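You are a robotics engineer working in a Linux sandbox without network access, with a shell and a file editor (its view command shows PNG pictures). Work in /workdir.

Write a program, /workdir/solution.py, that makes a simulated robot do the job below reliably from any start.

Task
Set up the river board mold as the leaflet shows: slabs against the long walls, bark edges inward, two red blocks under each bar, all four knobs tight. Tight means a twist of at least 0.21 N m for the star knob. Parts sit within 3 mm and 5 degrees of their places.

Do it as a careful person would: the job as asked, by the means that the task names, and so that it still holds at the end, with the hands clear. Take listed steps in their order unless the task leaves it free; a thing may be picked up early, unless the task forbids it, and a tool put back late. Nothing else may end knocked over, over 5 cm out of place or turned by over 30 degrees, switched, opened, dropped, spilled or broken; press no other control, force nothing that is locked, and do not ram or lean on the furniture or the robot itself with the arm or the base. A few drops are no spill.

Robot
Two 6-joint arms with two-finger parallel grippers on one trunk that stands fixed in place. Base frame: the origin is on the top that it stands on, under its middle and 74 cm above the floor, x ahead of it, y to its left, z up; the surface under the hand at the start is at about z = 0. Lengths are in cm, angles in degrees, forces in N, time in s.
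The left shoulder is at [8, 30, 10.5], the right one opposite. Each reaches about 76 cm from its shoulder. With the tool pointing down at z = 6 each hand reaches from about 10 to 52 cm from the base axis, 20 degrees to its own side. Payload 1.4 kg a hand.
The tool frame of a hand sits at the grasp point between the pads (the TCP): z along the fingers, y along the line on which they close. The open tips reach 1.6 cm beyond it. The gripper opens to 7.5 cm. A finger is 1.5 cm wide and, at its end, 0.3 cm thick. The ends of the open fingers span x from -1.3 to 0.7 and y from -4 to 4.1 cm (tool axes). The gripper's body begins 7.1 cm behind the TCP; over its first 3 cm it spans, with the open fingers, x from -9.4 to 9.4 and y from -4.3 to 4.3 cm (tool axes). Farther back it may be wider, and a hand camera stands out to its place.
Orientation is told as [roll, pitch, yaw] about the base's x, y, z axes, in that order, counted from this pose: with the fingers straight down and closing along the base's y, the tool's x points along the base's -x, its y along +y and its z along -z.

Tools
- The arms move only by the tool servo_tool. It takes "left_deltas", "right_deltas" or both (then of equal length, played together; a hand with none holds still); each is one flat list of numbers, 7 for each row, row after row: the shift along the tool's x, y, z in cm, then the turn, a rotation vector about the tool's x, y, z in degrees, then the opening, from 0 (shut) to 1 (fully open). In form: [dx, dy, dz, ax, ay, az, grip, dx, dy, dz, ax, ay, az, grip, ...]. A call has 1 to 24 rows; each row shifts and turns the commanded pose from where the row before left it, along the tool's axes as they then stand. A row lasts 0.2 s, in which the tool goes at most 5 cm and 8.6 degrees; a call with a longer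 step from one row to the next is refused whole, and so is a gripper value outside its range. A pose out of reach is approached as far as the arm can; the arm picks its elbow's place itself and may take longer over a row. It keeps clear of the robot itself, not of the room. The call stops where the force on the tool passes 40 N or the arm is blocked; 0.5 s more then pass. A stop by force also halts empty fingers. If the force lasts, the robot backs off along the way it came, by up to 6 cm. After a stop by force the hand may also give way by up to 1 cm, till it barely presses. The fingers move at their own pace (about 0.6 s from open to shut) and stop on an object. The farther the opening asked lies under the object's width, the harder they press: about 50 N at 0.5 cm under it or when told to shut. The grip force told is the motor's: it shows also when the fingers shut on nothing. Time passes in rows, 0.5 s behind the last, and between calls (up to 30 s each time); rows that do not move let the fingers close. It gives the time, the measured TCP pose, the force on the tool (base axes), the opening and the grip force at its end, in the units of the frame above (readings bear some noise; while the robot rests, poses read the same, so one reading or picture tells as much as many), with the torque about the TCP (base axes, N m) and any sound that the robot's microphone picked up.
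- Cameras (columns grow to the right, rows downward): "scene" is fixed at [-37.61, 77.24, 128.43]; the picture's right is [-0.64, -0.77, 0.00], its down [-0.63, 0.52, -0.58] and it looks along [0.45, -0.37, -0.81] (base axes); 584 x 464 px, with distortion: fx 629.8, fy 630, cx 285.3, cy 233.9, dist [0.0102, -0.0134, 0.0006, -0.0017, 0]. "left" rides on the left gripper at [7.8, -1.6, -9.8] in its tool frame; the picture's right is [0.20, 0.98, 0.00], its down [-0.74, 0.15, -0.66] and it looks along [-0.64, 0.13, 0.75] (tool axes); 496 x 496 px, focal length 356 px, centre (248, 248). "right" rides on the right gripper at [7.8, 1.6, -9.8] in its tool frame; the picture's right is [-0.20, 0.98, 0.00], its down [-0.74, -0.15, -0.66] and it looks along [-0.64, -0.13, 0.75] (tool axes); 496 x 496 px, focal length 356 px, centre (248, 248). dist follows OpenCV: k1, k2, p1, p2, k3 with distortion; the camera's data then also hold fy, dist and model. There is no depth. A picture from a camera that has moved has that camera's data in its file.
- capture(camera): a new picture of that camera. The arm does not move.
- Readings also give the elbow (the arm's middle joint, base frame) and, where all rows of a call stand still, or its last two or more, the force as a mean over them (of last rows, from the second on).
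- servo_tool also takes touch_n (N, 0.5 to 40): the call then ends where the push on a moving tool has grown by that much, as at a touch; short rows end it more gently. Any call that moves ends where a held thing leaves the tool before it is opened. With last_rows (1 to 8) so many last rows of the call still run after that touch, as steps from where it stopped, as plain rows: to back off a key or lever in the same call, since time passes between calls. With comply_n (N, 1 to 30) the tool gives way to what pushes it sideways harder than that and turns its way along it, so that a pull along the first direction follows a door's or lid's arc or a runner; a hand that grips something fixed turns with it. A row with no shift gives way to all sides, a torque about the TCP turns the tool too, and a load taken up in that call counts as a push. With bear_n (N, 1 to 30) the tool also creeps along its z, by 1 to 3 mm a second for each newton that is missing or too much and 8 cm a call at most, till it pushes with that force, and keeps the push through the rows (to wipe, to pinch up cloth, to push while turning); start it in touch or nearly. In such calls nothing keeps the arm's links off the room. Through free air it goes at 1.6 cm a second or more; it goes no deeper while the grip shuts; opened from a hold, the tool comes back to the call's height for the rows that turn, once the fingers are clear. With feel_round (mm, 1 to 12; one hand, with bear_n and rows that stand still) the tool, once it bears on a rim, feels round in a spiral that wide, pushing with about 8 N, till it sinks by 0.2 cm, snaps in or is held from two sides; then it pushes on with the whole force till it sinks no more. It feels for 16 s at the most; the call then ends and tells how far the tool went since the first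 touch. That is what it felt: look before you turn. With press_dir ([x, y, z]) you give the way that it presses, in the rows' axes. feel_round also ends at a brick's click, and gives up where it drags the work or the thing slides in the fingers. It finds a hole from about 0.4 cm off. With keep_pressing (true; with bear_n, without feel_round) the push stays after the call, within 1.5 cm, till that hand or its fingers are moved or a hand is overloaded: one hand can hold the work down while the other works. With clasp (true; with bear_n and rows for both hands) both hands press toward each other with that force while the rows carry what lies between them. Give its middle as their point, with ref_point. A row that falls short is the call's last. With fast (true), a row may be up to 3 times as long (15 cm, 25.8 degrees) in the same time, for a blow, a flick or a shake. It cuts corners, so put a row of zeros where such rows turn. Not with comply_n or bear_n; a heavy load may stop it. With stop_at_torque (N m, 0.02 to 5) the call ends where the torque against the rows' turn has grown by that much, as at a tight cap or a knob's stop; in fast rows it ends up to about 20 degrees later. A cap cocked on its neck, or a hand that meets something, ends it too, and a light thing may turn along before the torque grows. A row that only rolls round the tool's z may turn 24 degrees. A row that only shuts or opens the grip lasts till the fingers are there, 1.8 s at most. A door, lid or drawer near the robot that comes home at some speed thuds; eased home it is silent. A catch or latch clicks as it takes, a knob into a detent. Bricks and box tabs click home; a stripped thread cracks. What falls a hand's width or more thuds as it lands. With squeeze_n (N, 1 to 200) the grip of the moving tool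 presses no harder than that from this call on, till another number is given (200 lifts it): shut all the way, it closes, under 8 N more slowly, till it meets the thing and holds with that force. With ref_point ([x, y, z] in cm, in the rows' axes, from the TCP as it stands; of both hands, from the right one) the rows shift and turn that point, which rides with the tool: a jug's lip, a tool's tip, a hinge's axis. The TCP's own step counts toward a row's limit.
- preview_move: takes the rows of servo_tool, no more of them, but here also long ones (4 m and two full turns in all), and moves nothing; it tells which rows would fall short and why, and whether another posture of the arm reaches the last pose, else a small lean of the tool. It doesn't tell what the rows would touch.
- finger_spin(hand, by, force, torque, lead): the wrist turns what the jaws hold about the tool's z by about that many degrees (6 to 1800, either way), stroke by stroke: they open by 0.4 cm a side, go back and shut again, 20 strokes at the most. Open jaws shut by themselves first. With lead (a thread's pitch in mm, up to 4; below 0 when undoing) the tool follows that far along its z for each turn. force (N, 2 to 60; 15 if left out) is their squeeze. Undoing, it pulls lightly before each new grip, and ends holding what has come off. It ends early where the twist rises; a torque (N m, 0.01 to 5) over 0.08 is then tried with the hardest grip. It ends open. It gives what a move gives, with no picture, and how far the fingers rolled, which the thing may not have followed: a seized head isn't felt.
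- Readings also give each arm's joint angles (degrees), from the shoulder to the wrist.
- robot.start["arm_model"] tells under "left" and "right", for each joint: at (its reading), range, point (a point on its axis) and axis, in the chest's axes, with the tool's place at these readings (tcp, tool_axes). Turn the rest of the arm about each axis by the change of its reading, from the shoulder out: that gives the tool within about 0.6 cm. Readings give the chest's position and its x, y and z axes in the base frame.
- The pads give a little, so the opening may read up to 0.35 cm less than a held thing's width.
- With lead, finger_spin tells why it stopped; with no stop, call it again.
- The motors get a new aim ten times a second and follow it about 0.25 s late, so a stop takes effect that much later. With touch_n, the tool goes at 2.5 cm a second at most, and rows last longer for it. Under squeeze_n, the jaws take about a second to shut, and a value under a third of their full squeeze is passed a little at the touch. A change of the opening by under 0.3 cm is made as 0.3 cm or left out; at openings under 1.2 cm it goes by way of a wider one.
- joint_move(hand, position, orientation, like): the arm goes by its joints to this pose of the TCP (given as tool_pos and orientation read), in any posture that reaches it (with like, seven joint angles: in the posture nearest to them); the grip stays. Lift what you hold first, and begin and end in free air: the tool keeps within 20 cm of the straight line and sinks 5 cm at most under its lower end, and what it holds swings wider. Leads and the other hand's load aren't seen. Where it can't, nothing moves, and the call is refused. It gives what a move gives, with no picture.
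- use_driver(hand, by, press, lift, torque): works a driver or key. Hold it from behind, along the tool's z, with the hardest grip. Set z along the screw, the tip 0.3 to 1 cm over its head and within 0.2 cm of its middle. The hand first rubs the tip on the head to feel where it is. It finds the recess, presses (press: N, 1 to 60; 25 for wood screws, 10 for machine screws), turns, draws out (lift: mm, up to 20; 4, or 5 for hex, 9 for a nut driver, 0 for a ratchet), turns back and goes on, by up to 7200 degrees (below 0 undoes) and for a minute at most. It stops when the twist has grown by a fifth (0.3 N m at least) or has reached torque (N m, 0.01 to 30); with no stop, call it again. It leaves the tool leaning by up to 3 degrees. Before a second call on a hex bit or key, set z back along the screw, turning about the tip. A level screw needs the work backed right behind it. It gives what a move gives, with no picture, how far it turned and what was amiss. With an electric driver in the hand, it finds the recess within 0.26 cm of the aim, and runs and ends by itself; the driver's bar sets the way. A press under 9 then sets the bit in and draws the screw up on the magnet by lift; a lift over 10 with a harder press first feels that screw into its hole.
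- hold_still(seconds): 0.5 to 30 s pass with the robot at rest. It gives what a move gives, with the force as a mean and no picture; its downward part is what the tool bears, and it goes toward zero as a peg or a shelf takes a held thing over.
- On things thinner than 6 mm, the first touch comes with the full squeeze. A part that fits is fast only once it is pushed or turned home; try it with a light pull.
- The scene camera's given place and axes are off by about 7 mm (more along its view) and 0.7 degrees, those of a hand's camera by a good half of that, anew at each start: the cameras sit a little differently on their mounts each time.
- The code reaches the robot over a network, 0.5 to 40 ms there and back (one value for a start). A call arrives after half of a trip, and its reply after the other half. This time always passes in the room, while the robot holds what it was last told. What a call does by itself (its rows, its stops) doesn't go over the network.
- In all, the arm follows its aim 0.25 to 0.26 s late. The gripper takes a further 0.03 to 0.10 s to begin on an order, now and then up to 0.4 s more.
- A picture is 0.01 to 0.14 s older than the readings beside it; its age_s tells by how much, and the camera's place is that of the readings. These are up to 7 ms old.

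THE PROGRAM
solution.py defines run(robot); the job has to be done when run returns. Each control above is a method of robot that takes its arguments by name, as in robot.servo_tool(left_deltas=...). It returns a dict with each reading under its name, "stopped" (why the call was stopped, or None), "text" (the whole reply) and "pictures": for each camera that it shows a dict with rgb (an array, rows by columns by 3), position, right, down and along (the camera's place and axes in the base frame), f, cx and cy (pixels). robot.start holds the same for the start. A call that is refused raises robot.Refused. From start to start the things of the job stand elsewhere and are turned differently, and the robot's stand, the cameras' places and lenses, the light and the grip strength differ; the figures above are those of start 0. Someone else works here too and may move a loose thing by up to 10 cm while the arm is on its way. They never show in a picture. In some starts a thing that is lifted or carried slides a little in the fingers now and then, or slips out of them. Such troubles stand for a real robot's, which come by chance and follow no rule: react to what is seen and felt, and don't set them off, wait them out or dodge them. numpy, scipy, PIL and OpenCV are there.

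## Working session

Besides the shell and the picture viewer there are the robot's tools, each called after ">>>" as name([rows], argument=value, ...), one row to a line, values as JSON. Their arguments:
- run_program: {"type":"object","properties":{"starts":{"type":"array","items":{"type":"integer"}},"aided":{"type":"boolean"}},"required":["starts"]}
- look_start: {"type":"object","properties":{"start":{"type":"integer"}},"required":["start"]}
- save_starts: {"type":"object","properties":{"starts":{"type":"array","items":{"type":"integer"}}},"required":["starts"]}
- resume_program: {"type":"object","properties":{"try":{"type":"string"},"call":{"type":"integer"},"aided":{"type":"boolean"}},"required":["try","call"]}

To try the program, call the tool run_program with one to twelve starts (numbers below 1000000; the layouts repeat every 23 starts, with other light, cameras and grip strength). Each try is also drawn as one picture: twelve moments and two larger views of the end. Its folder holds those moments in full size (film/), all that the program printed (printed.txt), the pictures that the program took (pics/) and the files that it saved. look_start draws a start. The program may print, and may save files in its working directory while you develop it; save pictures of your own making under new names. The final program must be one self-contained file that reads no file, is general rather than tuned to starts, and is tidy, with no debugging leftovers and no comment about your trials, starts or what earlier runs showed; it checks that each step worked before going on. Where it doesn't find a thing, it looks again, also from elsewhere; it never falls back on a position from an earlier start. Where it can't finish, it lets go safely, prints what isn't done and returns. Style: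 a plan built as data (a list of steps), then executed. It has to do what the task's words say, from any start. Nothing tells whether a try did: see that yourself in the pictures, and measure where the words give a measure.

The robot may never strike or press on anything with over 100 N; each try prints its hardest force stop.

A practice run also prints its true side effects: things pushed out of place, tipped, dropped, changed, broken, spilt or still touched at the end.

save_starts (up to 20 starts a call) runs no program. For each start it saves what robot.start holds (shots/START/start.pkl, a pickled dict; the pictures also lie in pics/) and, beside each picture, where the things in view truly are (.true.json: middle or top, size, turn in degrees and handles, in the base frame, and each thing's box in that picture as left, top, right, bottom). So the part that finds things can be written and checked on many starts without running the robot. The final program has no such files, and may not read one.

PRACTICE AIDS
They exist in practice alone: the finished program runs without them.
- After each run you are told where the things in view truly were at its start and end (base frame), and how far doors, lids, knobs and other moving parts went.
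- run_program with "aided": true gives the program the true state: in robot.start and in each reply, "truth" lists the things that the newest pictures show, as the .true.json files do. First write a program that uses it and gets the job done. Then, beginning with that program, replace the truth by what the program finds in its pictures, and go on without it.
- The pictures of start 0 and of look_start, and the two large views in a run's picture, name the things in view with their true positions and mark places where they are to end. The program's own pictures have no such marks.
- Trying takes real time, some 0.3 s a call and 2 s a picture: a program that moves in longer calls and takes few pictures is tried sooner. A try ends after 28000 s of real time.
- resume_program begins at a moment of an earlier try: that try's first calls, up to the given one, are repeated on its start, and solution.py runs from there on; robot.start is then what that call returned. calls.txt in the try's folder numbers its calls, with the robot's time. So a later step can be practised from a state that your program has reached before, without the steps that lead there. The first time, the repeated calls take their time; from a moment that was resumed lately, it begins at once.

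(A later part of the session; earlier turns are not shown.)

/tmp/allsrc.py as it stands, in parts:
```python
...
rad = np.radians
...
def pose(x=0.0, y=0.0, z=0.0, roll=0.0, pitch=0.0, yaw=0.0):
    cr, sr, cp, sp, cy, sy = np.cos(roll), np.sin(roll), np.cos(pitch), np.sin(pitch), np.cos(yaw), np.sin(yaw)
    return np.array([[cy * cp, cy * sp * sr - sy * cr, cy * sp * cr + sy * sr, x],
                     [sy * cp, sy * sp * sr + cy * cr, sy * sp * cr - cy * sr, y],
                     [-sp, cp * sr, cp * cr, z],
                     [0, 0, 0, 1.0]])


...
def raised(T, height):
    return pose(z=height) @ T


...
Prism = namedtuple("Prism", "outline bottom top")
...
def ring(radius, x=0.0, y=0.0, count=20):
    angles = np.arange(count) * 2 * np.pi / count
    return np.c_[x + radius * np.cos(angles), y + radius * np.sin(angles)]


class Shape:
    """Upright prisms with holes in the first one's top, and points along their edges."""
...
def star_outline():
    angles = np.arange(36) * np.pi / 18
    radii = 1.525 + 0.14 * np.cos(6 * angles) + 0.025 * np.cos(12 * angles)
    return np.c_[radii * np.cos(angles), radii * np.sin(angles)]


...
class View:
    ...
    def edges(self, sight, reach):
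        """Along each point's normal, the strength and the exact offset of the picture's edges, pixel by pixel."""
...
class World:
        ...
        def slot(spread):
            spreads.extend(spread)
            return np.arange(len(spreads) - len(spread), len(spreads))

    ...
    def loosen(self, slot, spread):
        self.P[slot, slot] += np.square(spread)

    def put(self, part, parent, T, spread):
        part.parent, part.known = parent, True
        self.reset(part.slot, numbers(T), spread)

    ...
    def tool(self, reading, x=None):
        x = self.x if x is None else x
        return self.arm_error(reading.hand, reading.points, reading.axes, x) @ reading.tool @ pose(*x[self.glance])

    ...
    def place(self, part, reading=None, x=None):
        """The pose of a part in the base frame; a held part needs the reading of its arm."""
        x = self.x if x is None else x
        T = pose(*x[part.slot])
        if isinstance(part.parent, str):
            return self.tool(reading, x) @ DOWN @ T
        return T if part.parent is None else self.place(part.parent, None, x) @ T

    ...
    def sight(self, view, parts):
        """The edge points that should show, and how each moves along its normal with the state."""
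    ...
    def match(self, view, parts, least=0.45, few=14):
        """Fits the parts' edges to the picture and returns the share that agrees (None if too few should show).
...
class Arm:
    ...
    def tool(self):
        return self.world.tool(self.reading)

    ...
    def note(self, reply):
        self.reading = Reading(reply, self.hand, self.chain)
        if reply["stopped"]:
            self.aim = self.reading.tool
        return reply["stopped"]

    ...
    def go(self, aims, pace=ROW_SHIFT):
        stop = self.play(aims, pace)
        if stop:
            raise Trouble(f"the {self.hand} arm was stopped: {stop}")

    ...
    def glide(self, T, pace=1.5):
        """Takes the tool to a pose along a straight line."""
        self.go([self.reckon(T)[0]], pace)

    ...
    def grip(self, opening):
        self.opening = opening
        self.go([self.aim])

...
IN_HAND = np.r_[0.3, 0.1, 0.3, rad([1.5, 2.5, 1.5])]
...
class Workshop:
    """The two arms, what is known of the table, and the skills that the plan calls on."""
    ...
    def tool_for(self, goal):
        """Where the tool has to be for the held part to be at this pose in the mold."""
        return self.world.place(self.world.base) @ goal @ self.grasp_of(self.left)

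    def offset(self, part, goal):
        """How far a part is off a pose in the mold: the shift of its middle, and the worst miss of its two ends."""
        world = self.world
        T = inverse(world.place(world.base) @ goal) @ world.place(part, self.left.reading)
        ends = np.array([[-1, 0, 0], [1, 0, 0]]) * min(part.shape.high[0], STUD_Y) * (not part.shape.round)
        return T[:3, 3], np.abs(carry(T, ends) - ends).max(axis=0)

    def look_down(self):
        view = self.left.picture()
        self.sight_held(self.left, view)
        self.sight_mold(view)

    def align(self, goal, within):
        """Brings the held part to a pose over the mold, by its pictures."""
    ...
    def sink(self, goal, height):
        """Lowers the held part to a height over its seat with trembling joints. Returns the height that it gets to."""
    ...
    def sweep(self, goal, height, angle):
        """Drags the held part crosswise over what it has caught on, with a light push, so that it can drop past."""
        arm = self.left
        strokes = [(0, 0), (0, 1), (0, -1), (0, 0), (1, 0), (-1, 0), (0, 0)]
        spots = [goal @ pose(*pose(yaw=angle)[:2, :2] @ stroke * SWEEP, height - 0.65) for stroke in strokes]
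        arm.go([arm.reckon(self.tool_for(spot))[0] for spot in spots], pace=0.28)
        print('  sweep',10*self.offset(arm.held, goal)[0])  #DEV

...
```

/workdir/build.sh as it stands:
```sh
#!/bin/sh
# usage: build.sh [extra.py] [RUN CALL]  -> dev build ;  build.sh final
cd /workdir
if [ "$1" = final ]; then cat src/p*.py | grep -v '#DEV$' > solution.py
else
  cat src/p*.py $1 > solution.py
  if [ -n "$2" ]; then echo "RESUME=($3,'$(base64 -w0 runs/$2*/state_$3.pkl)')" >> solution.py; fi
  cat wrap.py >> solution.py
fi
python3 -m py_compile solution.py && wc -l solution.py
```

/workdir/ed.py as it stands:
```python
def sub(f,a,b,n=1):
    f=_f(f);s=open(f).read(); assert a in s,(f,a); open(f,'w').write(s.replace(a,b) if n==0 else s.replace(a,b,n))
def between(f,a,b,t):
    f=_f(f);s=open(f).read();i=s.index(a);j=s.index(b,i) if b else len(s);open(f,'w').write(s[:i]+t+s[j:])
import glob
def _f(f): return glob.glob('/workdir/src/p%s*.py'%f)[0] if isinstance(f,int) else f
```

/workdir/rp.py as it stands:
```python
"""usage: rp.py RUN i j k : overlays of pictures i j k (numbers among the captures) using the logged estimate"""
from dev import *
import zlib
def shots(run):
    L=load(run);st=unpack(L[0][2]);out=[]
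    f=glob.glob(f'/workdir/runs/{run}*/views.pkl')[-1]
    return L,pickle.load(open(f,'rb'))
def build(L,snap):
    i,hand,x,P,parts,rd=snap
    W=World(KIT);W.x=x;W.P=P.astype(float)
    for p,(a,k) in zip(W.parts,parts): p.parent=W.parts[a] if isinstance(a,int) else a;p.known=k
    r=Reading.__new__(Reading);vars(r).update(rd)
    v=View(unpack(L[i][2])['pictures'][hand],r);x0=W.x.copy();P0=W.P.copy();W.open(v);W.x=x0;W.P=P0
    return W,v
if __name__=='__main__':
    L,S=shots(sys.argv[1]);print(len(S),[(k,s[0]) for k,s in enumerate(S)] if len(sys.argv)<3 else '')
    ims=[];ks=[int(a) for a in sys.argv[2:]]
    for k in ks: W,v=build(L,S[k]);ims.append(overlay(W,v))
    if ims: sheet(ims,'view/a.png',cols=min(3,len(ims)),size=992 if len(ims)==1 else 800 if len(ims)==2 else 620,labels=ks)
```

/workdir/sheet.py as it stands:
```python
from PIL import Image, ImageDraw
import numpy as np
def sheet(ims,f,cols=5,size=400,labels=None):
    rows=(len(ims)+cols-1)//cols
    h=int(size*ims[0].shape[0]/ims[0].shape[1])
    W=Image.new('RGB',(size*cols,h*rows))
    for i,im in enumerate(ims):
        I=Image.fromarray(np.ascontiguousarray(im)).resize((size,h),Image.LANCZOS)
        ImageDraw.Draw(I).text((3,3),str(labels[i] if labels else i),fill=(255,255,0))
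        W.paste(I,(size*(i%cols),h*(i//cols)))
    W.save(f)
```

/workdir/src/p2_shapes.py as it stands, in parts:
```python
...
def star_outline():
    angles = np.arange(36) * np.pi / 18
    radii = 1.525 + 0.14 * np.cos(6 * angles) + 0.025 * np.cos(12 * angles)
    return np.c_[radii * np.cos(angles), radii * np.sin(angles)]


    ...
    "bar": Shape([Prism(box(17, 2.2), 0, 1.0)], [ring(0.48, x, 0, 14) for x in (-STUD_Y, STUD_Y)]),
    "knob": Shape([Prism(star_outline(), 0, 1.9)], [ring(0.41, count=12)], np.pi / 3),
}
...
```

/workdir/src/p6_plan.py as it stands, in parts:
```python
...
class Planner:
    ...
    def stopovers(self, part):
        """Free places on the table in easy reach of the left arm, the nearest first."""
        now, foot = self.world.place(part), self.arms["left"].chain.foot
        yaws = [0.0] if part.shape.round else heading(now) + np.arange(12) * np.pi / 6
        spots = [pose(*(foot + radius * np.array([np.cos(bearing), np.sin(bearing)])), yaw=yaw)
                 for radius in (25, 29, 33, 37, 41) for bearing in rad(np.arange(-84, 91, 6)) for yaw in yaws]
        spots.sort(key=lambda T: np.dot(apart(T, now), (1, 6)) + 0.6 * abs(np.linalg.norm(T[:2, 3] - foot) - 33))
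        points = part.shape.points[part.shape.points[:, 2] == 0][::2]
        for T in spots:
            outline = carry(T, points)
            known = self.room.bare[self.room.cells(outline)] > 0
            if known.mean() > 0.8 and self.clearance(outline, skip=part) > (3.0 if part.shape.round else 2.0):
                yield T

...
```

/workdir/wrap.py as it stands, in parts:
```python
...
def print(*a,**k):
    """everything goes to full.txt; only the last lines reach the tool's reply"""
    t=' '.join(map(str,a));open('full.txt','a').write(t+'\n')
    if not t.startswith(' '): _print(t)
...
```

View /workdir/view/a.png

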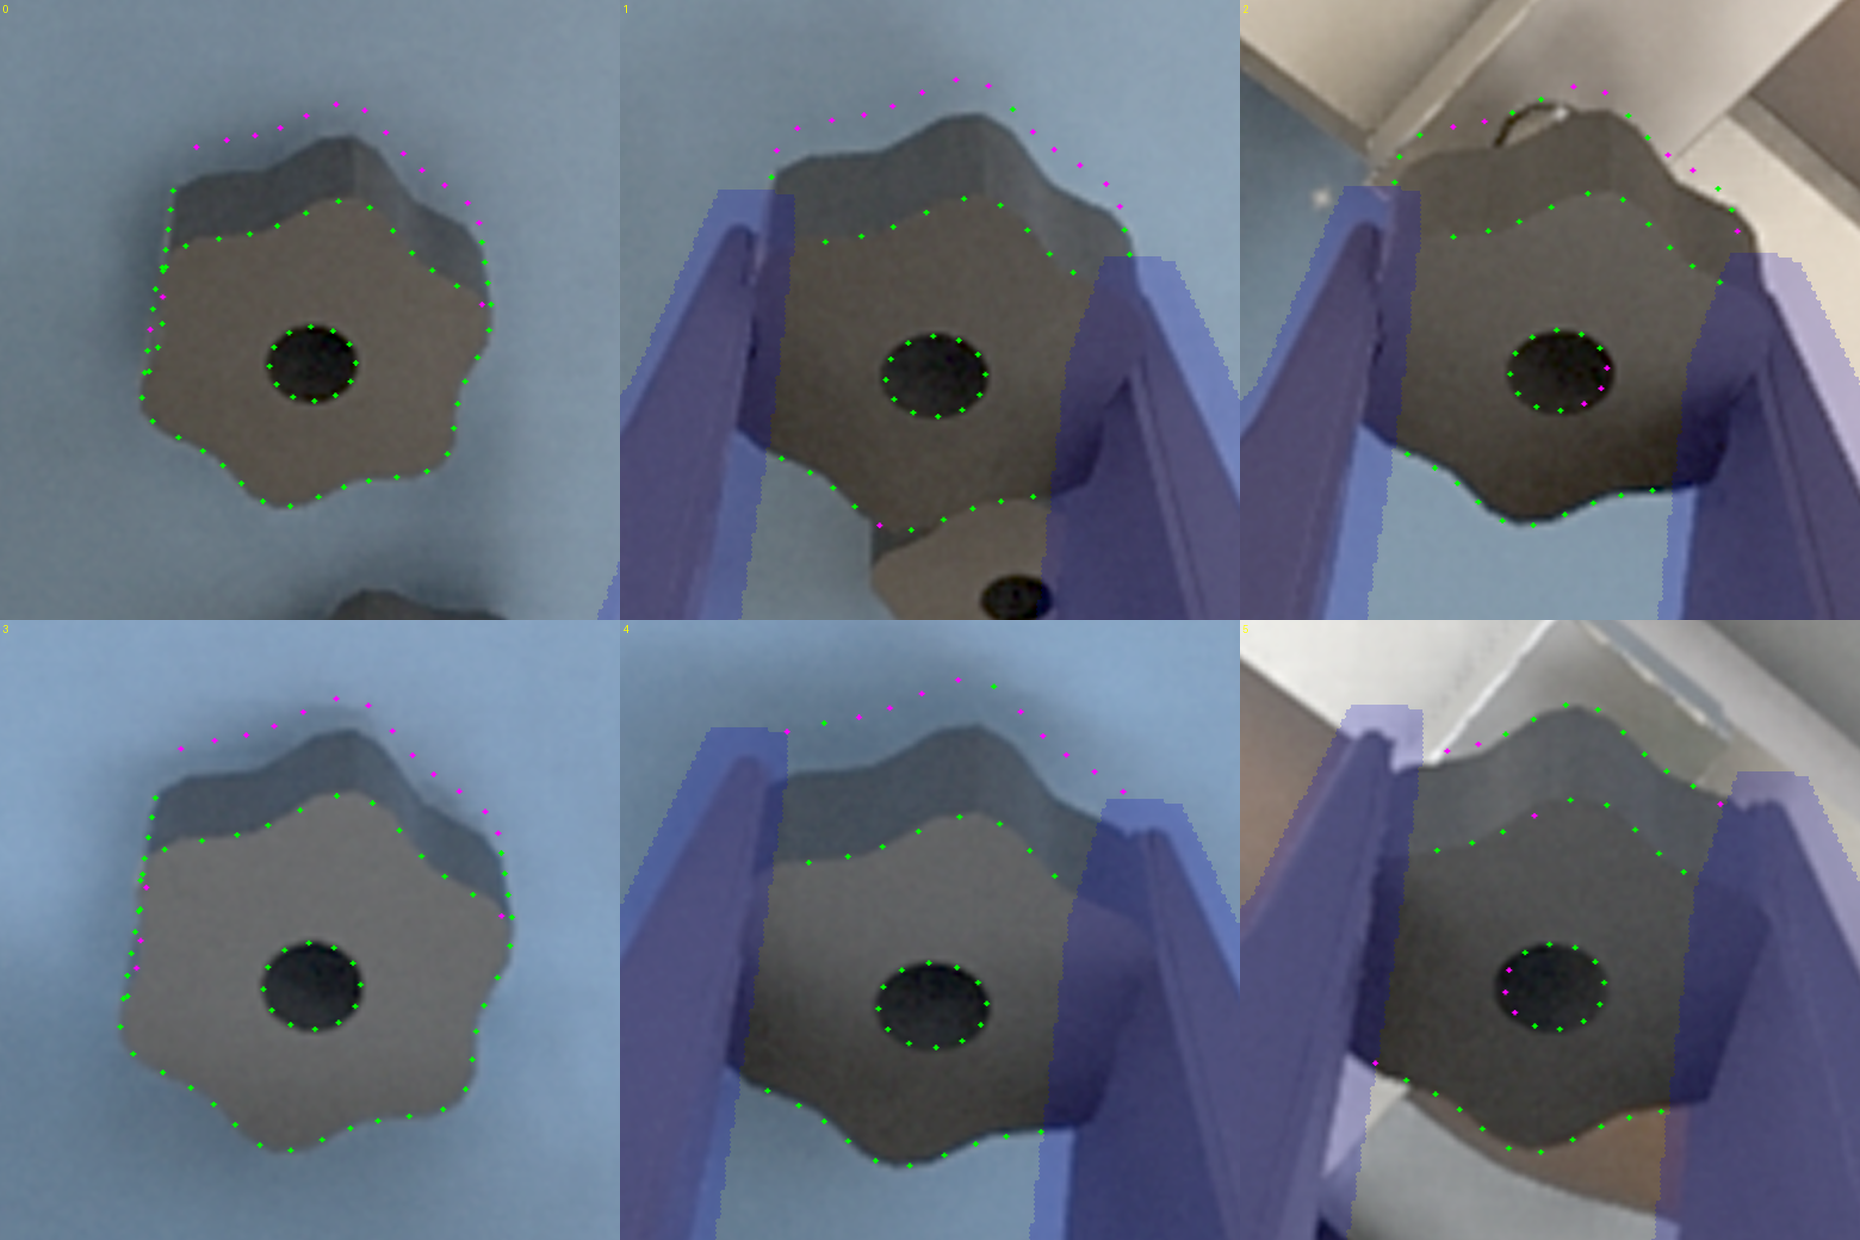

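```bash
cd /workdir && cat > t25.py <<'E'
from dev import *
from rp import *
def knob(s,b,c6=.14,hole=.41):
    a=np.arange(36)*np.pi/18;r=s*(1.525+c6*np.cos(6*a)+.025*np.cos(12*a));sh=Shape([Prism(np.c_[r*np.cos(a),r*np.sin(a)],b,1.9)],[ring(hole,count=12)],np.pi/3);return sh
def resid(W,v,p):
    S=W.sight(v,[p]);st,off=v.edges(S,3);j=(st*np.exp(-.5*(off/1.5)**2)).argmax(1);r=np.arange(len(j));return np.mean(st[r,j]*np.exp(-.5*(off[r,j]/.6)**2))
for kind,opts in (('knob',[(s,b) for s in (.97,.985,1,1.015,1.03) for b in (.7,)]+[(1,b) for b in (.55,.62,.78,.85)]),('block',[(s,h) for s in (.97,.985,1,1.015,1.03) for h in (1.2,)])):
  res={o:[] for o in opts}
  for r in ('017_start0','017_start3','017_start4','017_start5'):
    L,S=shots(r)
    for s in S[15:]:
        W,v=build(L,s);c=W.tool(v.reading)[:3,3]
        ps=[p for p in W.parts if p.kind==kind and p.known and p.parent is None and np.linalg.norm(W.place(p)[:3,3]-c)<(12 if kind=='knob' else 7)]
        for p in ps:
            if len(W.sight(v,[p]).pixels)<30: continue
            x,P=W.x.copy(),W.P.copy();row=[]
            for o in opts:
                W.x=x.copy();W.x[p.slot[2]]=0;W.P=0*P;W.loosen(p.slot,[.2,.2,0,0,0,.05])
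                p.shape=knob(*o) if kind=='knob' else Shape([Prism(ring(1.2*o[0],count=28),0,o[1])],period=0)
                W.match(v,[p],0);res[o].append(resid(W,v,p))
  for o in opts: print(kind,o,'%.3f'%np.mean(res[o]),np.array(res[o])[:16])
E
python3 t25.py
```

```text
knob (0.97, 0.7) 0.282 [0.24 0.16 0.22 0.19 0.21 0.28 0.47 0.25 0.36 0.41 0.26 0.27 0.31 0.31]
knob (0.985, 0.7) 0.348 [0.27 0.2  0.23 0.2  0.23 0.45 0.67 0.39 0.48 0.46 0.31 0.3  0.32 0.36]
knob (1, 0.7) 0.423 [0.32 0.13 0.2  0.24 0.26 0.61 0.8  0.62 0.63 0.55 0.4  0.34 0.38 0.43]
knob (1.015, 0.7) 0.471 [0.46 0.11 0.27 0.29 0.32 0.6  0.76 0.65 0.63 0.62 0.48 0.43 0.45 0.51]
knob (1.03, 0.7) 0.495 [0.59 0.2  0.43 0.37 0.39 0.44 0.6  0.46 0.56 0.62 0.51 0.65 0.48 0.61]
knob (1, 0.55) 0.416 [0.35 0.1  0.23 0.25 0.28 0.59 0.69 0.6  0.63 0.56 0.41 0.35 0.38 0.42]
knob (1, 0.62) 0.429 [0.35 0.21 0.21 0.25 0.27 0.6  0.74 0.62 0.63 0.57 0.4  0.33 0.38 0.44]
knob (1, 0.78) 0.418 [0.29 0.2  0.23 0.24 0.27 0.59 0.73 0.6  0.61 0.55 0.4  0.33 0.38 0.42]
knob (1, 0.85) 0.415 [0.28 0.2  0.22 0.25 0.27 0.58 0.7  0.59 0.6  0.56 0.4  0.35 0.38 0.43]
block (0.97, 1.2) 0.555 [0.58 0.6  0.58 0.6  0.44 0.59 0.57 0.51 0.5  0.48 0.55 0.59 0.58 0.58 0.54 0.61]
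block (0.985, 1.2) 0.625 [0.64 0.65 0.61 0.68 0.61 0.61 0.6  0.61 0.62 0.61 0.62 0.61 0.63 0.61 0.66 0.65]
block (1, 1.2) 0.640 [0.67 0.64 0.51 0.62 0.65 0.64 0.67 0.64 0.62 0.67 0.63 0.64 0.67 0.68 0.69 0.65]
block (1.015, 1.2) 0.580 [0.58 0.6  0.56 0.54 0.52 0.59 0.61 0.65 0.53 0.65 0.59 0.5  0.53 0.58 0.62 0.58]
block (1.03, 1.2) 0.443 [0.39 0.43 0.54 0.48 0.48 0.4  0.4  0.45 0.48 0.58 0.4  0.33 0.33 0.39 0.42 0.38]
```

```bash
cd /workdir && python3 - <<'E'
from ed import *
sub(2,'radii = 1.525 + 0.14 * np.cos(6 * angles) + 0.025 * np.cos(12 * angles)','radii = 1.54 + 0.14 * np.cos(6 * angles) + 0.025 * np.cos(12 * angles)')
sub(2,'Prism(star_outline(), 0, 1.9)','Prism(star_outline(), 0.65, 1.9)')
sub(6,'part.shape.points[part.shape.points[:, 2] == 0][::2]','part.shape.points[part.shape.points[:, 2] == part.shape.height][::2] * [1, 1, 0]')
E
cat > x5.py <<'E'
def run(robot):
    np.set_printoptions(precision=2,suppress=True,linewidth=200)
    self=Workshop(robot);arm=self.left;part=arm.held;goal=part.goal;W=self.world
    H=lambda:10*self.offset(part,goal)[0]
    W.put(part,'left',pose(0,0,-2.2,yaw=W.x[part.slot[5]]),IN_HAND)
    def tru():
        r=robot.capture(camera='left');T=r['truth'];T=T['things'] if isinstance(T,dict) else T
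        return [(t['centre'],t['yaw'],t['tilt']) for t in T if t['name']=='star knob' and t['centre'][2]>3]
    self.look_down();self.align(raised(goal,1.9),.07);print(H(),W.x[part.slot[:3]],tru())
    arm.glide(self.tool_for(raised(goal,.5)),.2);print('pressed',H(),arm.reading.force,tru())
    h=H()[2]/10
    for a in (0,45):
        self.sweep(goal,h,rad(a));print('sweep',H(),arm.reading.force,tru())
    self.align(raised(goal,1.9),.07);print(H(),W.x[part.slot[:3]],tru())
    arm.glide(self.tool_for(raised(goal,.6)),.2);print('pressed',H(),arm.reading.force,tru())
    for k in range(4):
        arm.go([arm.aim@pose(yaw=rad(45))]);print('turn',H(),np.degrees(arm.reading.q[5]),arm.reading.force,tru())
    arm.go([raised(arm.aim,1.8)],.3);print('pull',H(),arm.reading.force,tru())
E
./build.sh x5.py 017_start0 404
```

```text
1455 solution.py
```

>>> resume_program(try="017_start0", call=404, aided=true)

```text
start 0: the program ran to its end; ended at 795 s after 30 calls; force stops 0; side effects: mold knob1 is still touched; picture: runs/019_start0/film.png
truly, at the start (base frame, cm): mold base middle [34.3, 31.3, 3.8], turned -9.0 degrees; long white wall middle [40.1, 49.8, 1.5], turned -1.0 degrees; yellow end wall middle [12.4, 55.2, 1.5], turned -136.0 degrees; clamp bar middle [40.6, 63.4, 0.5], turned -98.0 degrees; long white wall middle [38.4, 56.7, 1.5], turned 0.0 degrees; yellow end wall middle [41.0, 72.5, 1.5], turned -83.0 degrees; clamp bar middle [37.0, -4.3, 0.5], turned 91.0 degrees; dark walnut slab middle [42.8, 12.7, 0.9], turned -178.0 degrees; pale maple slab middle [34.6, 2.2, 0.9], turned -179.0 degrees; red block middle [11.8, 1.2, 0.6], turned -50.0 degrees; red block middle [19.7, -2.1, 0.6], turned 27.0 degrees; red block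 middle [37.9, -14.1, 0.6], turned -108.0 degrees; red block middle [49.2, -5.6, 0.6], turned -107.0 degrees; star knob middle [24.9, 76.4, 1.0], turned 14.0 degrees; star knob middle [25.9, 71.1, 1.0], turned 168.0 degrees; star knob middle [24.4, -15.7, 1.0], turned -61.0 degrees
truly, at the end (base frame, cm): mold base middle [34.3, 31.3, 3.8], turned -9.0 degrees; long white wall middle [35.5, 38.2, 3.7], turned -9.0 degrees; yellow end wall middle [23.0, 33.0, 3.7], turned 171.0 degrees; clamp bar middle [28.4, 32.1, 5.7], turned -9.0 degrees; long white wall middle [33.3, 24.2, 3.7], turned 171.0 degrees; yellow end wall middle [45.8, 29.5, 3.7], turned -9.0 degrees; clamp bar middle [40.3, 30.4, 5.7], turned -9.0 degrees; dark walnut slab middle [34.8, 34.9, 3.1], turned -9.0 degrees; pale maple slab middle [33.7, 27.7, 3.1], turned 171.0 degrees; red block middle [41.0, 34.0, 4.6], turned 90.0 degrees; red block middle [29.2, 35.8, 4.6], turned 108.0 degrees; red block middle [27.8, 27.7, 4.6], turned 63.0 degrees; red block middle [39.7, 26.3, 4.6], turned -25.0 degrees; star knob middle [24.9, 76.4, 1.0], turned 14.0 degrees; star knob middle [29.5, 39.1, 7.8], turned 21.0 degrees; star knob middle [24.4, -15.7, 1.0], turned -61.0 degrees
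[ 0.59  0.15 18.38] [-0.11 -0.06 -2.42] [([29.6, 39.1, 9.1], -158.0, 1)]
pressed [0.48 0.79 8.99] [0.8 1.5 1.2] [([29.5, 39.1, 8.1], -158.0, 0)]
sweep [0.29 1.18 5.74] [-1.4 -2.  -0.3] [([29.5, 39.1, 7.9], -158.0, 0)]
sweep [0.68 1.84 5.38] [ 0.7 -2.1 -0.4] [([29.5, 39.1, 7.9], -159.0, 0)]
[-0.26  0.38 20.19] [-0.07 -0.06 -2.36] [([29.5, 39.0, 9.3], -159.0, 1)]
pressed [ 0.37 -0.9  12.04] [1.1 0.5 5. ] [([29.6, 39.1, 8.6], -159.0, 1)]
turn [-0.74 -0.81  5.59] 34.4 [-0.6  1.1  1.7] [([29.5, 39.1, 7.9], 158.0, 0)]
turn [-1.51 -1.54  5.53] -4.4 [-1.5  3.  -0.9] [([29.5, 39.1, 7.9], 112.0, 0)]
turn [-2.15 -1.8   5.12] -43.5 [3.2 4.7 2.8] [([29.5, 39.1, 7.9], 67.0, 0)]
turn [-2.88 -1.1   4.9 ] -85.3 [4.1 0.9 1.6] [([29.5, 39.1, 7.8], 21.0, 0)]
pull [-3.43 -0.68  5.74] [ -0.1   1.8 -14.2] [([29.5, 39.1, 7.8], 21.0, 0)]
calls 31 pics 15 real 101 robot 100
```

```bash
cd /workdir && cat > x5.py <<'E'
def run(robot):
    np.set_printoptions(precision=2,suppress=True,linewidth=200)
    self=Workshop(robot);arm=self.left;part=arm.held;goal=part.goal;W=self.world
    H=lambda:10*self.offset(part,goal)[0]
    W.put(part,'left',pose(0,0,-2.2,yaw=W.x[part.slot[5]]),IN_HAND)
    def tru():
        r=robot.capture(camera='left');T=r['truth'];T=T['things'] if isinstance(T,dict) else T
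        return [(t['centre'],t['yaw'],t['tilt']) for t in T if t['name']=='star knob' and t['centre'][2]>3]
    self.look_down();self.align(raised(goal,1.9),.07)
    h=self.sink(goal,.5)
    if h>1: self.sweep(goal,h,0)
    h=self.sink(goal,0.1);print(H(),tru())
    for k in range(5):
        r=robot.finger_spin(hand='left',by=720,lead=1.25,torque=0.3);arm.note(r)
        print('SPIN',r['text'][r['text'].index('fingers rolled'):].replace('\n','|'),r['time_s'],H(),np.degrees(arm.reading.q[5]),arm.reading.opening,r['left_ft_torque'],tru())
E
./build.sh x5.py 017_start0 404
```

```text
1452 solution.py
```

>>> resume_program(try="017_start0", call=404, aided=true)

```text
start 0: the program ran to its end; ended at 850 s after 18 calls; force stops 0; side effects: none; picture: runs/020_start0/film.png
truly, at the start (base frame, cm): mold base middle [34.3, 31.3, 3.8], turned -9.0 degrees; long white wall middle [40.1, 49.8, 1.5], turned -1.0 degrees; yellow end wall middle [12.4, 55.2, 1.5], turned -136.0 degrees; clamp bar middle [40.6, 63.4, 0.5], turned -98.0 degrees; long white wall middle [38.4, 56.7, 1.5], turned 0.0 degrees; yellow end wall middle [41.0, 72.5, 1.5], turned -83.0 degrees; clamp bar middle [37.0, -4.3, 0.5], turned 91.0 degrees; dark walnut slab middle [42.8, 12.7, 0.9], turned -178.0 degrees; pale maple slab middle [34.6, 2.2, 0.9], turned -179.0 degrees; red block middle [11.8, 1.2, 0.6], turned -50.0 degrees; red block middle [19.7, -2.1, 0.6], turned 27.0 degrees; red block middle [37.9, -14.1, 0.6], turned -108.0 degrees; red block middle [49.2, -5.6, 0.6], turned -107.0 degrees; star knob middle [24.9, 76.4, 1.0], turned 14.0 degrees; star knob middle [25.9, 71.1, 1.0], turned 168.0 degrees; star knob middle [24.4, -15.7, 1.0], turned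 -61.0 degrees
truly, at the end (base frame, cm): mold base middle [34.3, 31.3, 3.8], turned -9.0 degrees; long white wall middle [35.5, 38.2, 3.7], turned -9.0 degrees; yellow end wall middle [23.0, 32.9, 3.7], turned 171.0 degrees; clamp bar middle [28.4, 32.2, 5.7], turned -9.0 degrees; long white wall middle [33.3, 24.2, 3.7], turned 171.0 degrees; clamp bar middle [40.3, 30.4, 5.7], turned -9.0 degrees; dark walnut slab middle [34.8, 34.9, 3.1], turned -9.0 degrees; pale maple slab middle [33.7, 27.7, 3.1], turned 171.0 degrees; red block middle [29.2, 35.8, 4.6], turned 108.0 degrees; star knob middle [24.9, 76.4, 1.0], turned 14.0 degrees; star knob middle [23.4, 45.6, 1.0], turned -5.0 degrees; star knob middle [24.4, -15.7, 1.0], turned -61.0 degrees; star knob middle [46.8, -12.9, 1.0], turned 7.0 degrees; yellow paint jar middle [28.0, -32.0, 5.1], turned -112.0 degrees; red paint jar middle [55.0, 66.0, 5.1], turned -89.0 degrees; leaflet middle [67.8, 29.5, 13.3], turned -84.0 degrees
[-1.11 -2.25 12.44] [([29.7, 38.7, 8.6], -159.0, 2)]
SPIN fingers rolled: 190.0|strokes: 2|stopped: the grip shut on nothing 821.1 [ 1.28  2.27 -4.86] 64.0 0.72 [-0.08, 0.12, -0.03] []
SPIN fingers rolled: 180.0|strokes: 2|stopped: the grip shut on nothing 843.2 [ 9.33 -0.09 -5.69] 21.6 0.0 [0.01, 0.01, 0.02] []
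SPIN fingers rolled: 0.0|strokes: 0|stopped: the jaws are shut, and hold nothing 845.3 [ 9.25 -0.02 -5.69] 21.6 0.0 [0.01, 0.0, 0.04] []
SPIN fingers rolled: 0.0|strokes: 0|stopped: the jaws are shut, and hold nothing 847.4 [ 9.18 -0.09 -5.79] 21.6 0.0 [0.03, 0.02, -0.02] []
SPIN fingers rolled: 0.0|strokes: 0|stopped: the jaws are shut, and hold nothing 849.5 [ 9.18 -0.09 -5.79] 21.6 0.0 [-0.06, 0.0, 0.03] []
calls 19 pics 8 real 149 robot 148
```

```bash
cd /workdir && cat > x5.py <<'E'
def run(robot):
    np.set_printoptions(precision=2,suppress=True,linewidth=200)
    self=Workshop(robot);arm=self.left;part=arm.held;goal=part.goal;W=self.world
    H=lambda:10*self.offset(part,goal)[0]
    W.put(part,'left',pose(0,0,-2.2,yaw=W.x[part.slot[5]]),IN_HAND)
    def tru():
        r=robot.capture(camera='left');T=r['truth'];T=T['things'] if isinstance(T,dict) else T
        return [(t['centre'],t['yaw']) for t in T if t['name']=='star knob' and t['centre'][2]>3]
    def roll(deg,step,g,**k):
        n=int(np.ceil(abs(deg)/step));r=robot.servo_tool(left_deltas=[0,0,0,0,0,deg/n,g]*n,**k);arm.aim=arm.aim@pose(yaw=rad(deg));arm.note(r);return r
    self.look_down()
    for a in (0,45,180,225):
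        self.align(raised(goal,1.9),.07)
        arm.glide(self.tool_for(raised(goal,.5)),.2);h=H()[2]/10
        if h>1.05: self.sweep(goal,h,rad(a))
        arm.glide(self.tool_for(raised(goal,.2)),.2);print('in?',H(),tru())
        if H()[2]<10: break
    roll(np.degrees(arm.reading.q[5])-90,20,0)
    total=0
    for k in range(30):
        q0=arm.reading.q[5];r=roll(180,10,0,stop_at_torque=.25);total+=np.degrees(q0-arm.reading.q[5])
        print(k,'%.0f'%total,H(),arm.reading.force,r['left_ft_torque'],arm.reading.opening,tru(),r['stopped'])
        if k==0: arm.glide(raised(arm.tool(),.2))
        if r['stopped']: break
        arm.grip(4.6);roll(-180,22.5,4.6/7.5);arm.grip(0)
    print(r['text'][-400:])
    if np.degrees(arm.reading.q[5])<-30: arm.grip(4.6);roll(-120,22.5,4.6/7.5);arm.grip(0)
    q0=arm.reading.q[5]
    for k in range(14):
        r=roll(3,1,0);print('%.1f'%np.degrees(q0-arm.reading.q[5]),r['left_ft_torque'],arm.reading.opening,tru(),r['stopped'],[v for n,v in r.items() if 'sound' in n or 'heard' in n])
E
./build.sh x5.py 017_start0 404
```

```text
1467 solution.py
```

>>> resume_program(try="017_start0", call=404, aided=true)

```text
start 0: the program ran to its end; ended at 1006 s after 148 calls; force stops 0; side effects: none; picture: runs/021_start0/film.png
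truly, at the start (base frame, cm): mold base middle [34.3, 31.3, 3.8], turned -9.0 degrees; long white wall middle [40.1, 49.8, 1.5], turned -1.0 degrees; yellow end wall middle [12.4, 55.2, 1.5], turned -136.0 degrees; clamp bar middle [40.6, 63.4, 0.5], turned -98.0 degrees; long white wall middle [38.4, 56.7, 1.5], turned 0.0 degrees; yellow end wall middle [41.0, 72.5, 1.5], turned -83.0 degrees; clamp bar middle [37.0, -4.3, 0.5], turned 91.0 degrees; dark walnut slab middle [42.8, 12.7, 0.9], turned -178.0 degrees; pale maple slab middle [34.6, 2.2, 0.9], turned -179.0 degrees; red block middle [11.8, 1.2, 0.6], turned -50.0 degrees; red block middle [19.7, -2.1, 0.6], turned 27.0 degrees; red block middle [37.9, -14.1, 0.6], turned -108.0 degrees; red block middle [49.2, -5.6, 0.6], turned -107.0 degrees; star knob middle [24.9, 76.4, 1.0], turned 14.0 degrees; star knob middle [25.9, 71.1, 1.0], turned 168.0 degrees; star knob middle [24.4, -15.7, 1.0], turned -61.0 degrees
truly, at the end (base frame, cm): mold base middle [34.3, 31.2, 3.8], turned -9.0 degrees; long white wall middle [35.5, 38.2, 3.7], turned -9.0 degrees; yellow end wall middle [23.0, 32.9, 3.7], turned 171.0 degrees; clamp bar middle [28.4, 32.1, 5.7], turned -9.0 degrees; long white wall middle [33.3, 24.2, 3.7], turned 171.0 degrees; yellow end wall middle [45.8, 29.4, 3.7], turned -9.0 degrees; clamp bar middle [40.3, 30.4, 5.7], turned -9.0 degrees; dark walnut slab middle [34.8, 34.9, 3.1], turned -9.0 degrees; pale maple slab middle [33.7, 27.7, 3.1], turned 171.0 degrees; red block middle [41.0, 34.0, 4.6], turned 90.0 degrees; red block middle [29.2, 35.8, 4.6], turned 108.0 degrees; red block middle [27.8, 27.7, 4.6], turned 63.0 degrees; star knob middle [24.9, 76.4, 1.0], turned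 14.0 degrees; star knob middle [29.5, 39.1, 7.2], turned 33.0 degrees; star knob middle [24.4, -15.7, 1.0], turned -61.0 degrees; star knob middle [46.8, -12.9, 1.0], turned 7.0 degrees
, 0.04] 0.0 [([29.5, 39.1, 7.8], 156.0)] None
4 795 [  3.82 -19.38   9.15] [ 4.  -1.2  1.7] [0.02, -0.05, 0.05] 0.0 [([29.5, 39.1, 7.7], 62.0)] None
5 954 [  3.41 -19.57   8.92] [ 5.4 -2.   2.4] [0.01, 0.0, 0.07] 0.0 [([29.5, 39.1, 7.7], -18.0)] None
6 1114 [  5.89 -18.71   9.57] [ 4.4 -0.7  2. ] [0.0, -0.07, 0.03] 0.0 [([29.5, 39.1, 7.7], -112.0)] None
7 1273 [  3.98 -19.22   8.75] [ 3.7 -0.1 -0.1] [-0.03, -0.04, 0.01] 0.0 [([29.5, 39.1, 7.6], 165.0)] None
8 1433 [  4.22 -18.73   8.85] [ 5.3 -0.3  1.5] [0.01, -0.01, 0.01] 0.0 [([29.5, 39.1, 7.6], 105.0)] None
9 1592 [  3.12 -19.72   9.58] [ 5.1 -0.2  2.8] [-0.1, 0.03, 0.05] 0.0 [([29.5, 39.1, 7.6], 25.0)] None
10 1752 [  5.68 -18.16   8.78] [ 4.4 -1.   1.4] [-0.01, -0.04, 0.07] 0.0 [([29.5, 39.1, 7.6], -25.0)] None
11 1911 [  3.85 -19.51   9.26] [ 5.3 -1.9  2.2] [0.0, 0.0, 0.04] 0.0 [([29.5, 39.1, 7.5], -109.0)] None
12 2070 [  5.67 -17.88   8.18] [ 5.  -2.2  2. ] [0.01, -0.04, 0.04] 0.0 [([29.5, 39.1, 7.5], -166.0)] None
13 2229 [  4.8  -18.89   9.6 ] [ 4.8 -2.2  2.7] [0.02, 0.02, 0.04] 0.0 [([29.5, 39.1, 7.5], 121.0)] None
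14 2388 [  6.42 -17.44   8.54] [ 2.8 -1.8  1.1] [0.03, -0.01, 0.02] 0.0 [([29.5, 39.1, 7.5], 24.0)] None
15 2548 [  6.84 -17.04   8.36] [ 5.8 -0.5  1.3] [0.0, 0.0, 0.04] 0.0 [([29.5, 39.1, 7.4], -63.0)] None
16 2707 [  4.53 -18.41   8.8 ] [ 3.4 -1.   1.2] [0.01, -0.03, 0.07] 0.0 [([29.5, 39.1, 7.4], -145.0)] None
17 2866 [-0.37 -9.71 13.42] [ 0.4 -1.   3.3] [-0.01, -0.03, 0.06] 0.0 [([29.5, 39.1, 7.4], 153.0)] None
18 3026 [  5.99 -17.16   8.77] [3.  1.  0.1] [-0.02, -0.06, 0.01] 0.0 [([29.5, 39.1, 7.4], 100.0)] None
19 3186 [  4.51 -18.7    9.01] [ 4.1 -1.1  0.9] [0.03, -0.05, 0.04] 0.0 [([29.5, 39.1, 7.3], 32.0)] None
20 3345 [  6.41 -17.44   8.77] [ 2.7  0.2 -0.5] [-0.06, -0.06, 0.03] 0.0 [([29.5, 39.1, 7.3], -21.0)] None
21 3504 [  3.65 -18.22   8.68] [ 4.3 -0.5  0.8] [-0.01, -0.05, 0.03] 0.0 [([29.5, 39.1, 7.3], -89.0)] None
22 3663 [  3.72 -18.9    8.68] [ 4.2 -0.8  1.4] [0.02, -0.03, 0.07] 0.0 [([29.5, 39.1, 7.3], -150.0)] None
23 3823 [  7.32 -15.93   8.73] [ 3.2 -0.5  0.1] [-0.01, -0.07, 0.03] 0.0 [([29.5, 39.1, 7.3], 153.0)] None
24 3982 [  3.38 -18.31   8.69] [ 5.7 -0.7  1.4] [-0.08, -0.01, 0.03] 0.0 [([29.5, 39.1, 7.2], 91.0)] None
25 4142 [  2.72 -18.57   8.09] [ 5.4 -0.2  2.2] [-0.06, 0.01, -0.01] 0.0 [([29.5, 39.1, 7.2], 38.0)] None
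26 4301 [-1.76 -9.04 11.84] [ 2.6 -0.2  3.3] [0.0, 0.01, 0.07] 0.0 [([29.5, 39.1, 7.2], -26.0)] None
calls 149 pics 31 real 632 robot 631
```

```bash
cd /workdir && ls && wc -l src/*.py && cat build.sh && cat wrap.py
```

```text
__pycache__
build.sh
collect.py
dev.py
ed.py
kin.py
lg.sh
m1.py
m2.py
pics
rp.py
runs
sheet.py
shots
solution.py
src
start0
t1.py
t10.py
t11.py
t12.py
t13.py
t14.py
t15.py
t16.py
t17.py
t18.py
t19.py
t2.py
t20.py
t21.py
t22.py
t23.py
t24.py
t25.py
t3.py
t4.py
t5.py
t6.py
t7.py
t8.py
t9.py
tri.py
view
wrap.py
x1.py
x2.py
x3.py
x4.py
x5.py
x_survey.py
  130 src/p1_geometry.py
  162 src/p2_shapes.py
  323 src/p3_world.py
  116 src/p4_find.py
  123 src/p5_arm.py
  142 src/p6_plan.py
  329 src/p7_work.py
   41 src/p8_run.py
 1366 total
#!/bin/sh
# usage: build.sh [extra.py] [RUN CALL]  -> dev build ;  build.sh final
cd /workdir
if [ "$1" = final ]; then cat src/p*.py | grep -v '#DEV$' > solution.py
else
  cat src/p*.py $1 > solution.py
  if [ -n "$2" ]; then echo "RESUME=($3,'$(base64 -w0 runs/$2*/state_$3.pkl)')" >> solution.py; fi
  cat wrap.py >> solution.py
fi
python3 -m py_compile solution.py && wc -l solution.py


# ======== DEV WRAPPER
import pickle as _pk, time as _tm, traceback as _tb
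def _pack(r):
    r=dict(r);r.pop('truth',None) if False else None
    if r.get('pictures'): r['pictures']={k:dict(p,rgb=cv2.imencode('.png',p['rgb'])[1]) for k,p in r['pictures'].items()}
    return r
class _Log:
    def __init__(s,robot): s.robot=robot;s.start=robot.start;s.Refused=robot.Refused;s.log=[('start',{},_pack(robot.start))];s.t=0
    def __getattr__(s,name):
        def f(**k):
            t=_tm.time()
            try: r=getattr(s.robot,name)(**k)
            except s.Refused as e: s.log.append((name,k,str(e)));raise
            s.t+=_tm.time()-t;s.log.append((name,k,_pack(r)));return r
        return f
_run=run
def run(robot):
    L=_Log(robot);t=_tm.time()
    try: _run(L)
    except SystemExit: pass
    except Exception: print(_tb.format_exc()[-500:])
    _flush();_pk.dump(_VIEWS,open('views.pkl','wb'));_pk.dump(L.log,open('log.pkl','wb'))
    print('calls',len(L.log),'pics',sum(l[0]=='capture' for l in L.log),'real %.0f robot %.0f'%(_tm.time()-t,L.t))
    print('\n'.join(_SUM[-25:]))
_SUM=[];_lines=[];_print=print
def print(*a,**k):
    """everything goes to full.txt; only the last lines reach the tool's reply"""
    t=' '.join(map(str,a));open('full.txt','a').write(t+'\n')
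    if not t.startswith(' '): _print(t)
# ---- checkpoints for resume_program
RESUME=globals().get('RESUME')
def checkpoint(shop,tag=''):
    W=shop.world;n=len(shop.robot.log)-1+_BASE[0]
    ix=lambda p: W.parts.index(p) if isinstance(p,Part) else p
    S=dict(x=W.x,P=W.P,parts=[(ix(p.parent),p.known,p.seat,{k:v for k,v in vars(p).items() if k not in('parent','known','seat','shape','slot','kind')}) for p in W.parts],room={k:v for k,v in vars(shop.room).items() if k!='grid'},
           arms={h:dict(aim=a.aim,opening=a.opening,held=ix(a.held),chain=vars(a.chain),reading=vars(a.reading)) for h,a in shop.arms.items()})
    import zlib;open('state_%d.pkl'%n,'wb').write(zlib.compress(_pk.dumps(S)))
    print(' == checkpoint',n,tag,'t=%.0f'%next(l[2]['time_s'] for l in shop.robot.log[::-1] if isinstance(l[2],dict) and 'time_s' in l[2]))
_BASE=[0]
def restore(robot,blob):
    import zlib;S=_pk.loads(zlib.decompress(blob))
    shop=Workshop.__new__(Workshop);shop.robot=robot;W=shop.world=World(KIT);shop.room=Room();vars(shop.room).update(S['room'])
    W.x,W.P=S['x'],S['P'];px=lambda i: W.parts[i] if isinstance(i,int) else i
    for p,(a,k,s,e) in zip(W.parts,S['parts']): p.parent,p.known,p.seat=px(a),k,s;vars(p).update(e)
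    shop.arms={}
    for h,d in S['arms'].items():
        a=shop.arms[h]=Arm.__new__(Arm);a.robot,a.hand,a.world=robot,h,W
        a.chain=Chain.__new__(Chain);vars(a.chain).update(d['chain']);a.reading=Reading.__new__(Reading);vars(a.reading).update(d['reading'])
        a.aim,a.opening,a.held=d['aim'],d['opening'],px(d['held'])
    shop.left=shop.arms['left'];shop.planner=Planner(W,shop.room,shop.arms)
    return shop
if RESUME:
    import base64;_BASE[0]=RESUME[0];_W=Workshop
    def _new(robot):
        global Workshop
        Workshop=_W;s=restore(robot,base64.b64decode(RESUME[1]));s.survey=lambda:None;return s
    Workshop=_new
# ---- the estimate after each picture, for rp.py
_VIEWS=[];_PEND=[]
def _flush():
    while _PEND:
        i,arm,v=_PEND.pop();W=arm.world
        _VIEWS.append((i,arm.hand,W.x.copy(),W.P.astype('float32'),[(W.parts.index(p.parent) if isinstance(p.parent,Part) else p.parent,p.known) for p in W.parts],vars(v.reading)))
_pic,_play=Arm.picture,Arm.play
def _picture(self):
    _flush();v=_pic(self);_PEND.append((len(self.robot.log)-1,self,v));print('    [pic %d]'%len(_VIEWS));return v
def _playing(self,*a,**k): _flush();return _play(self,*a,**k)
Arm.picture,Arm.play=_picture,_playing
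```

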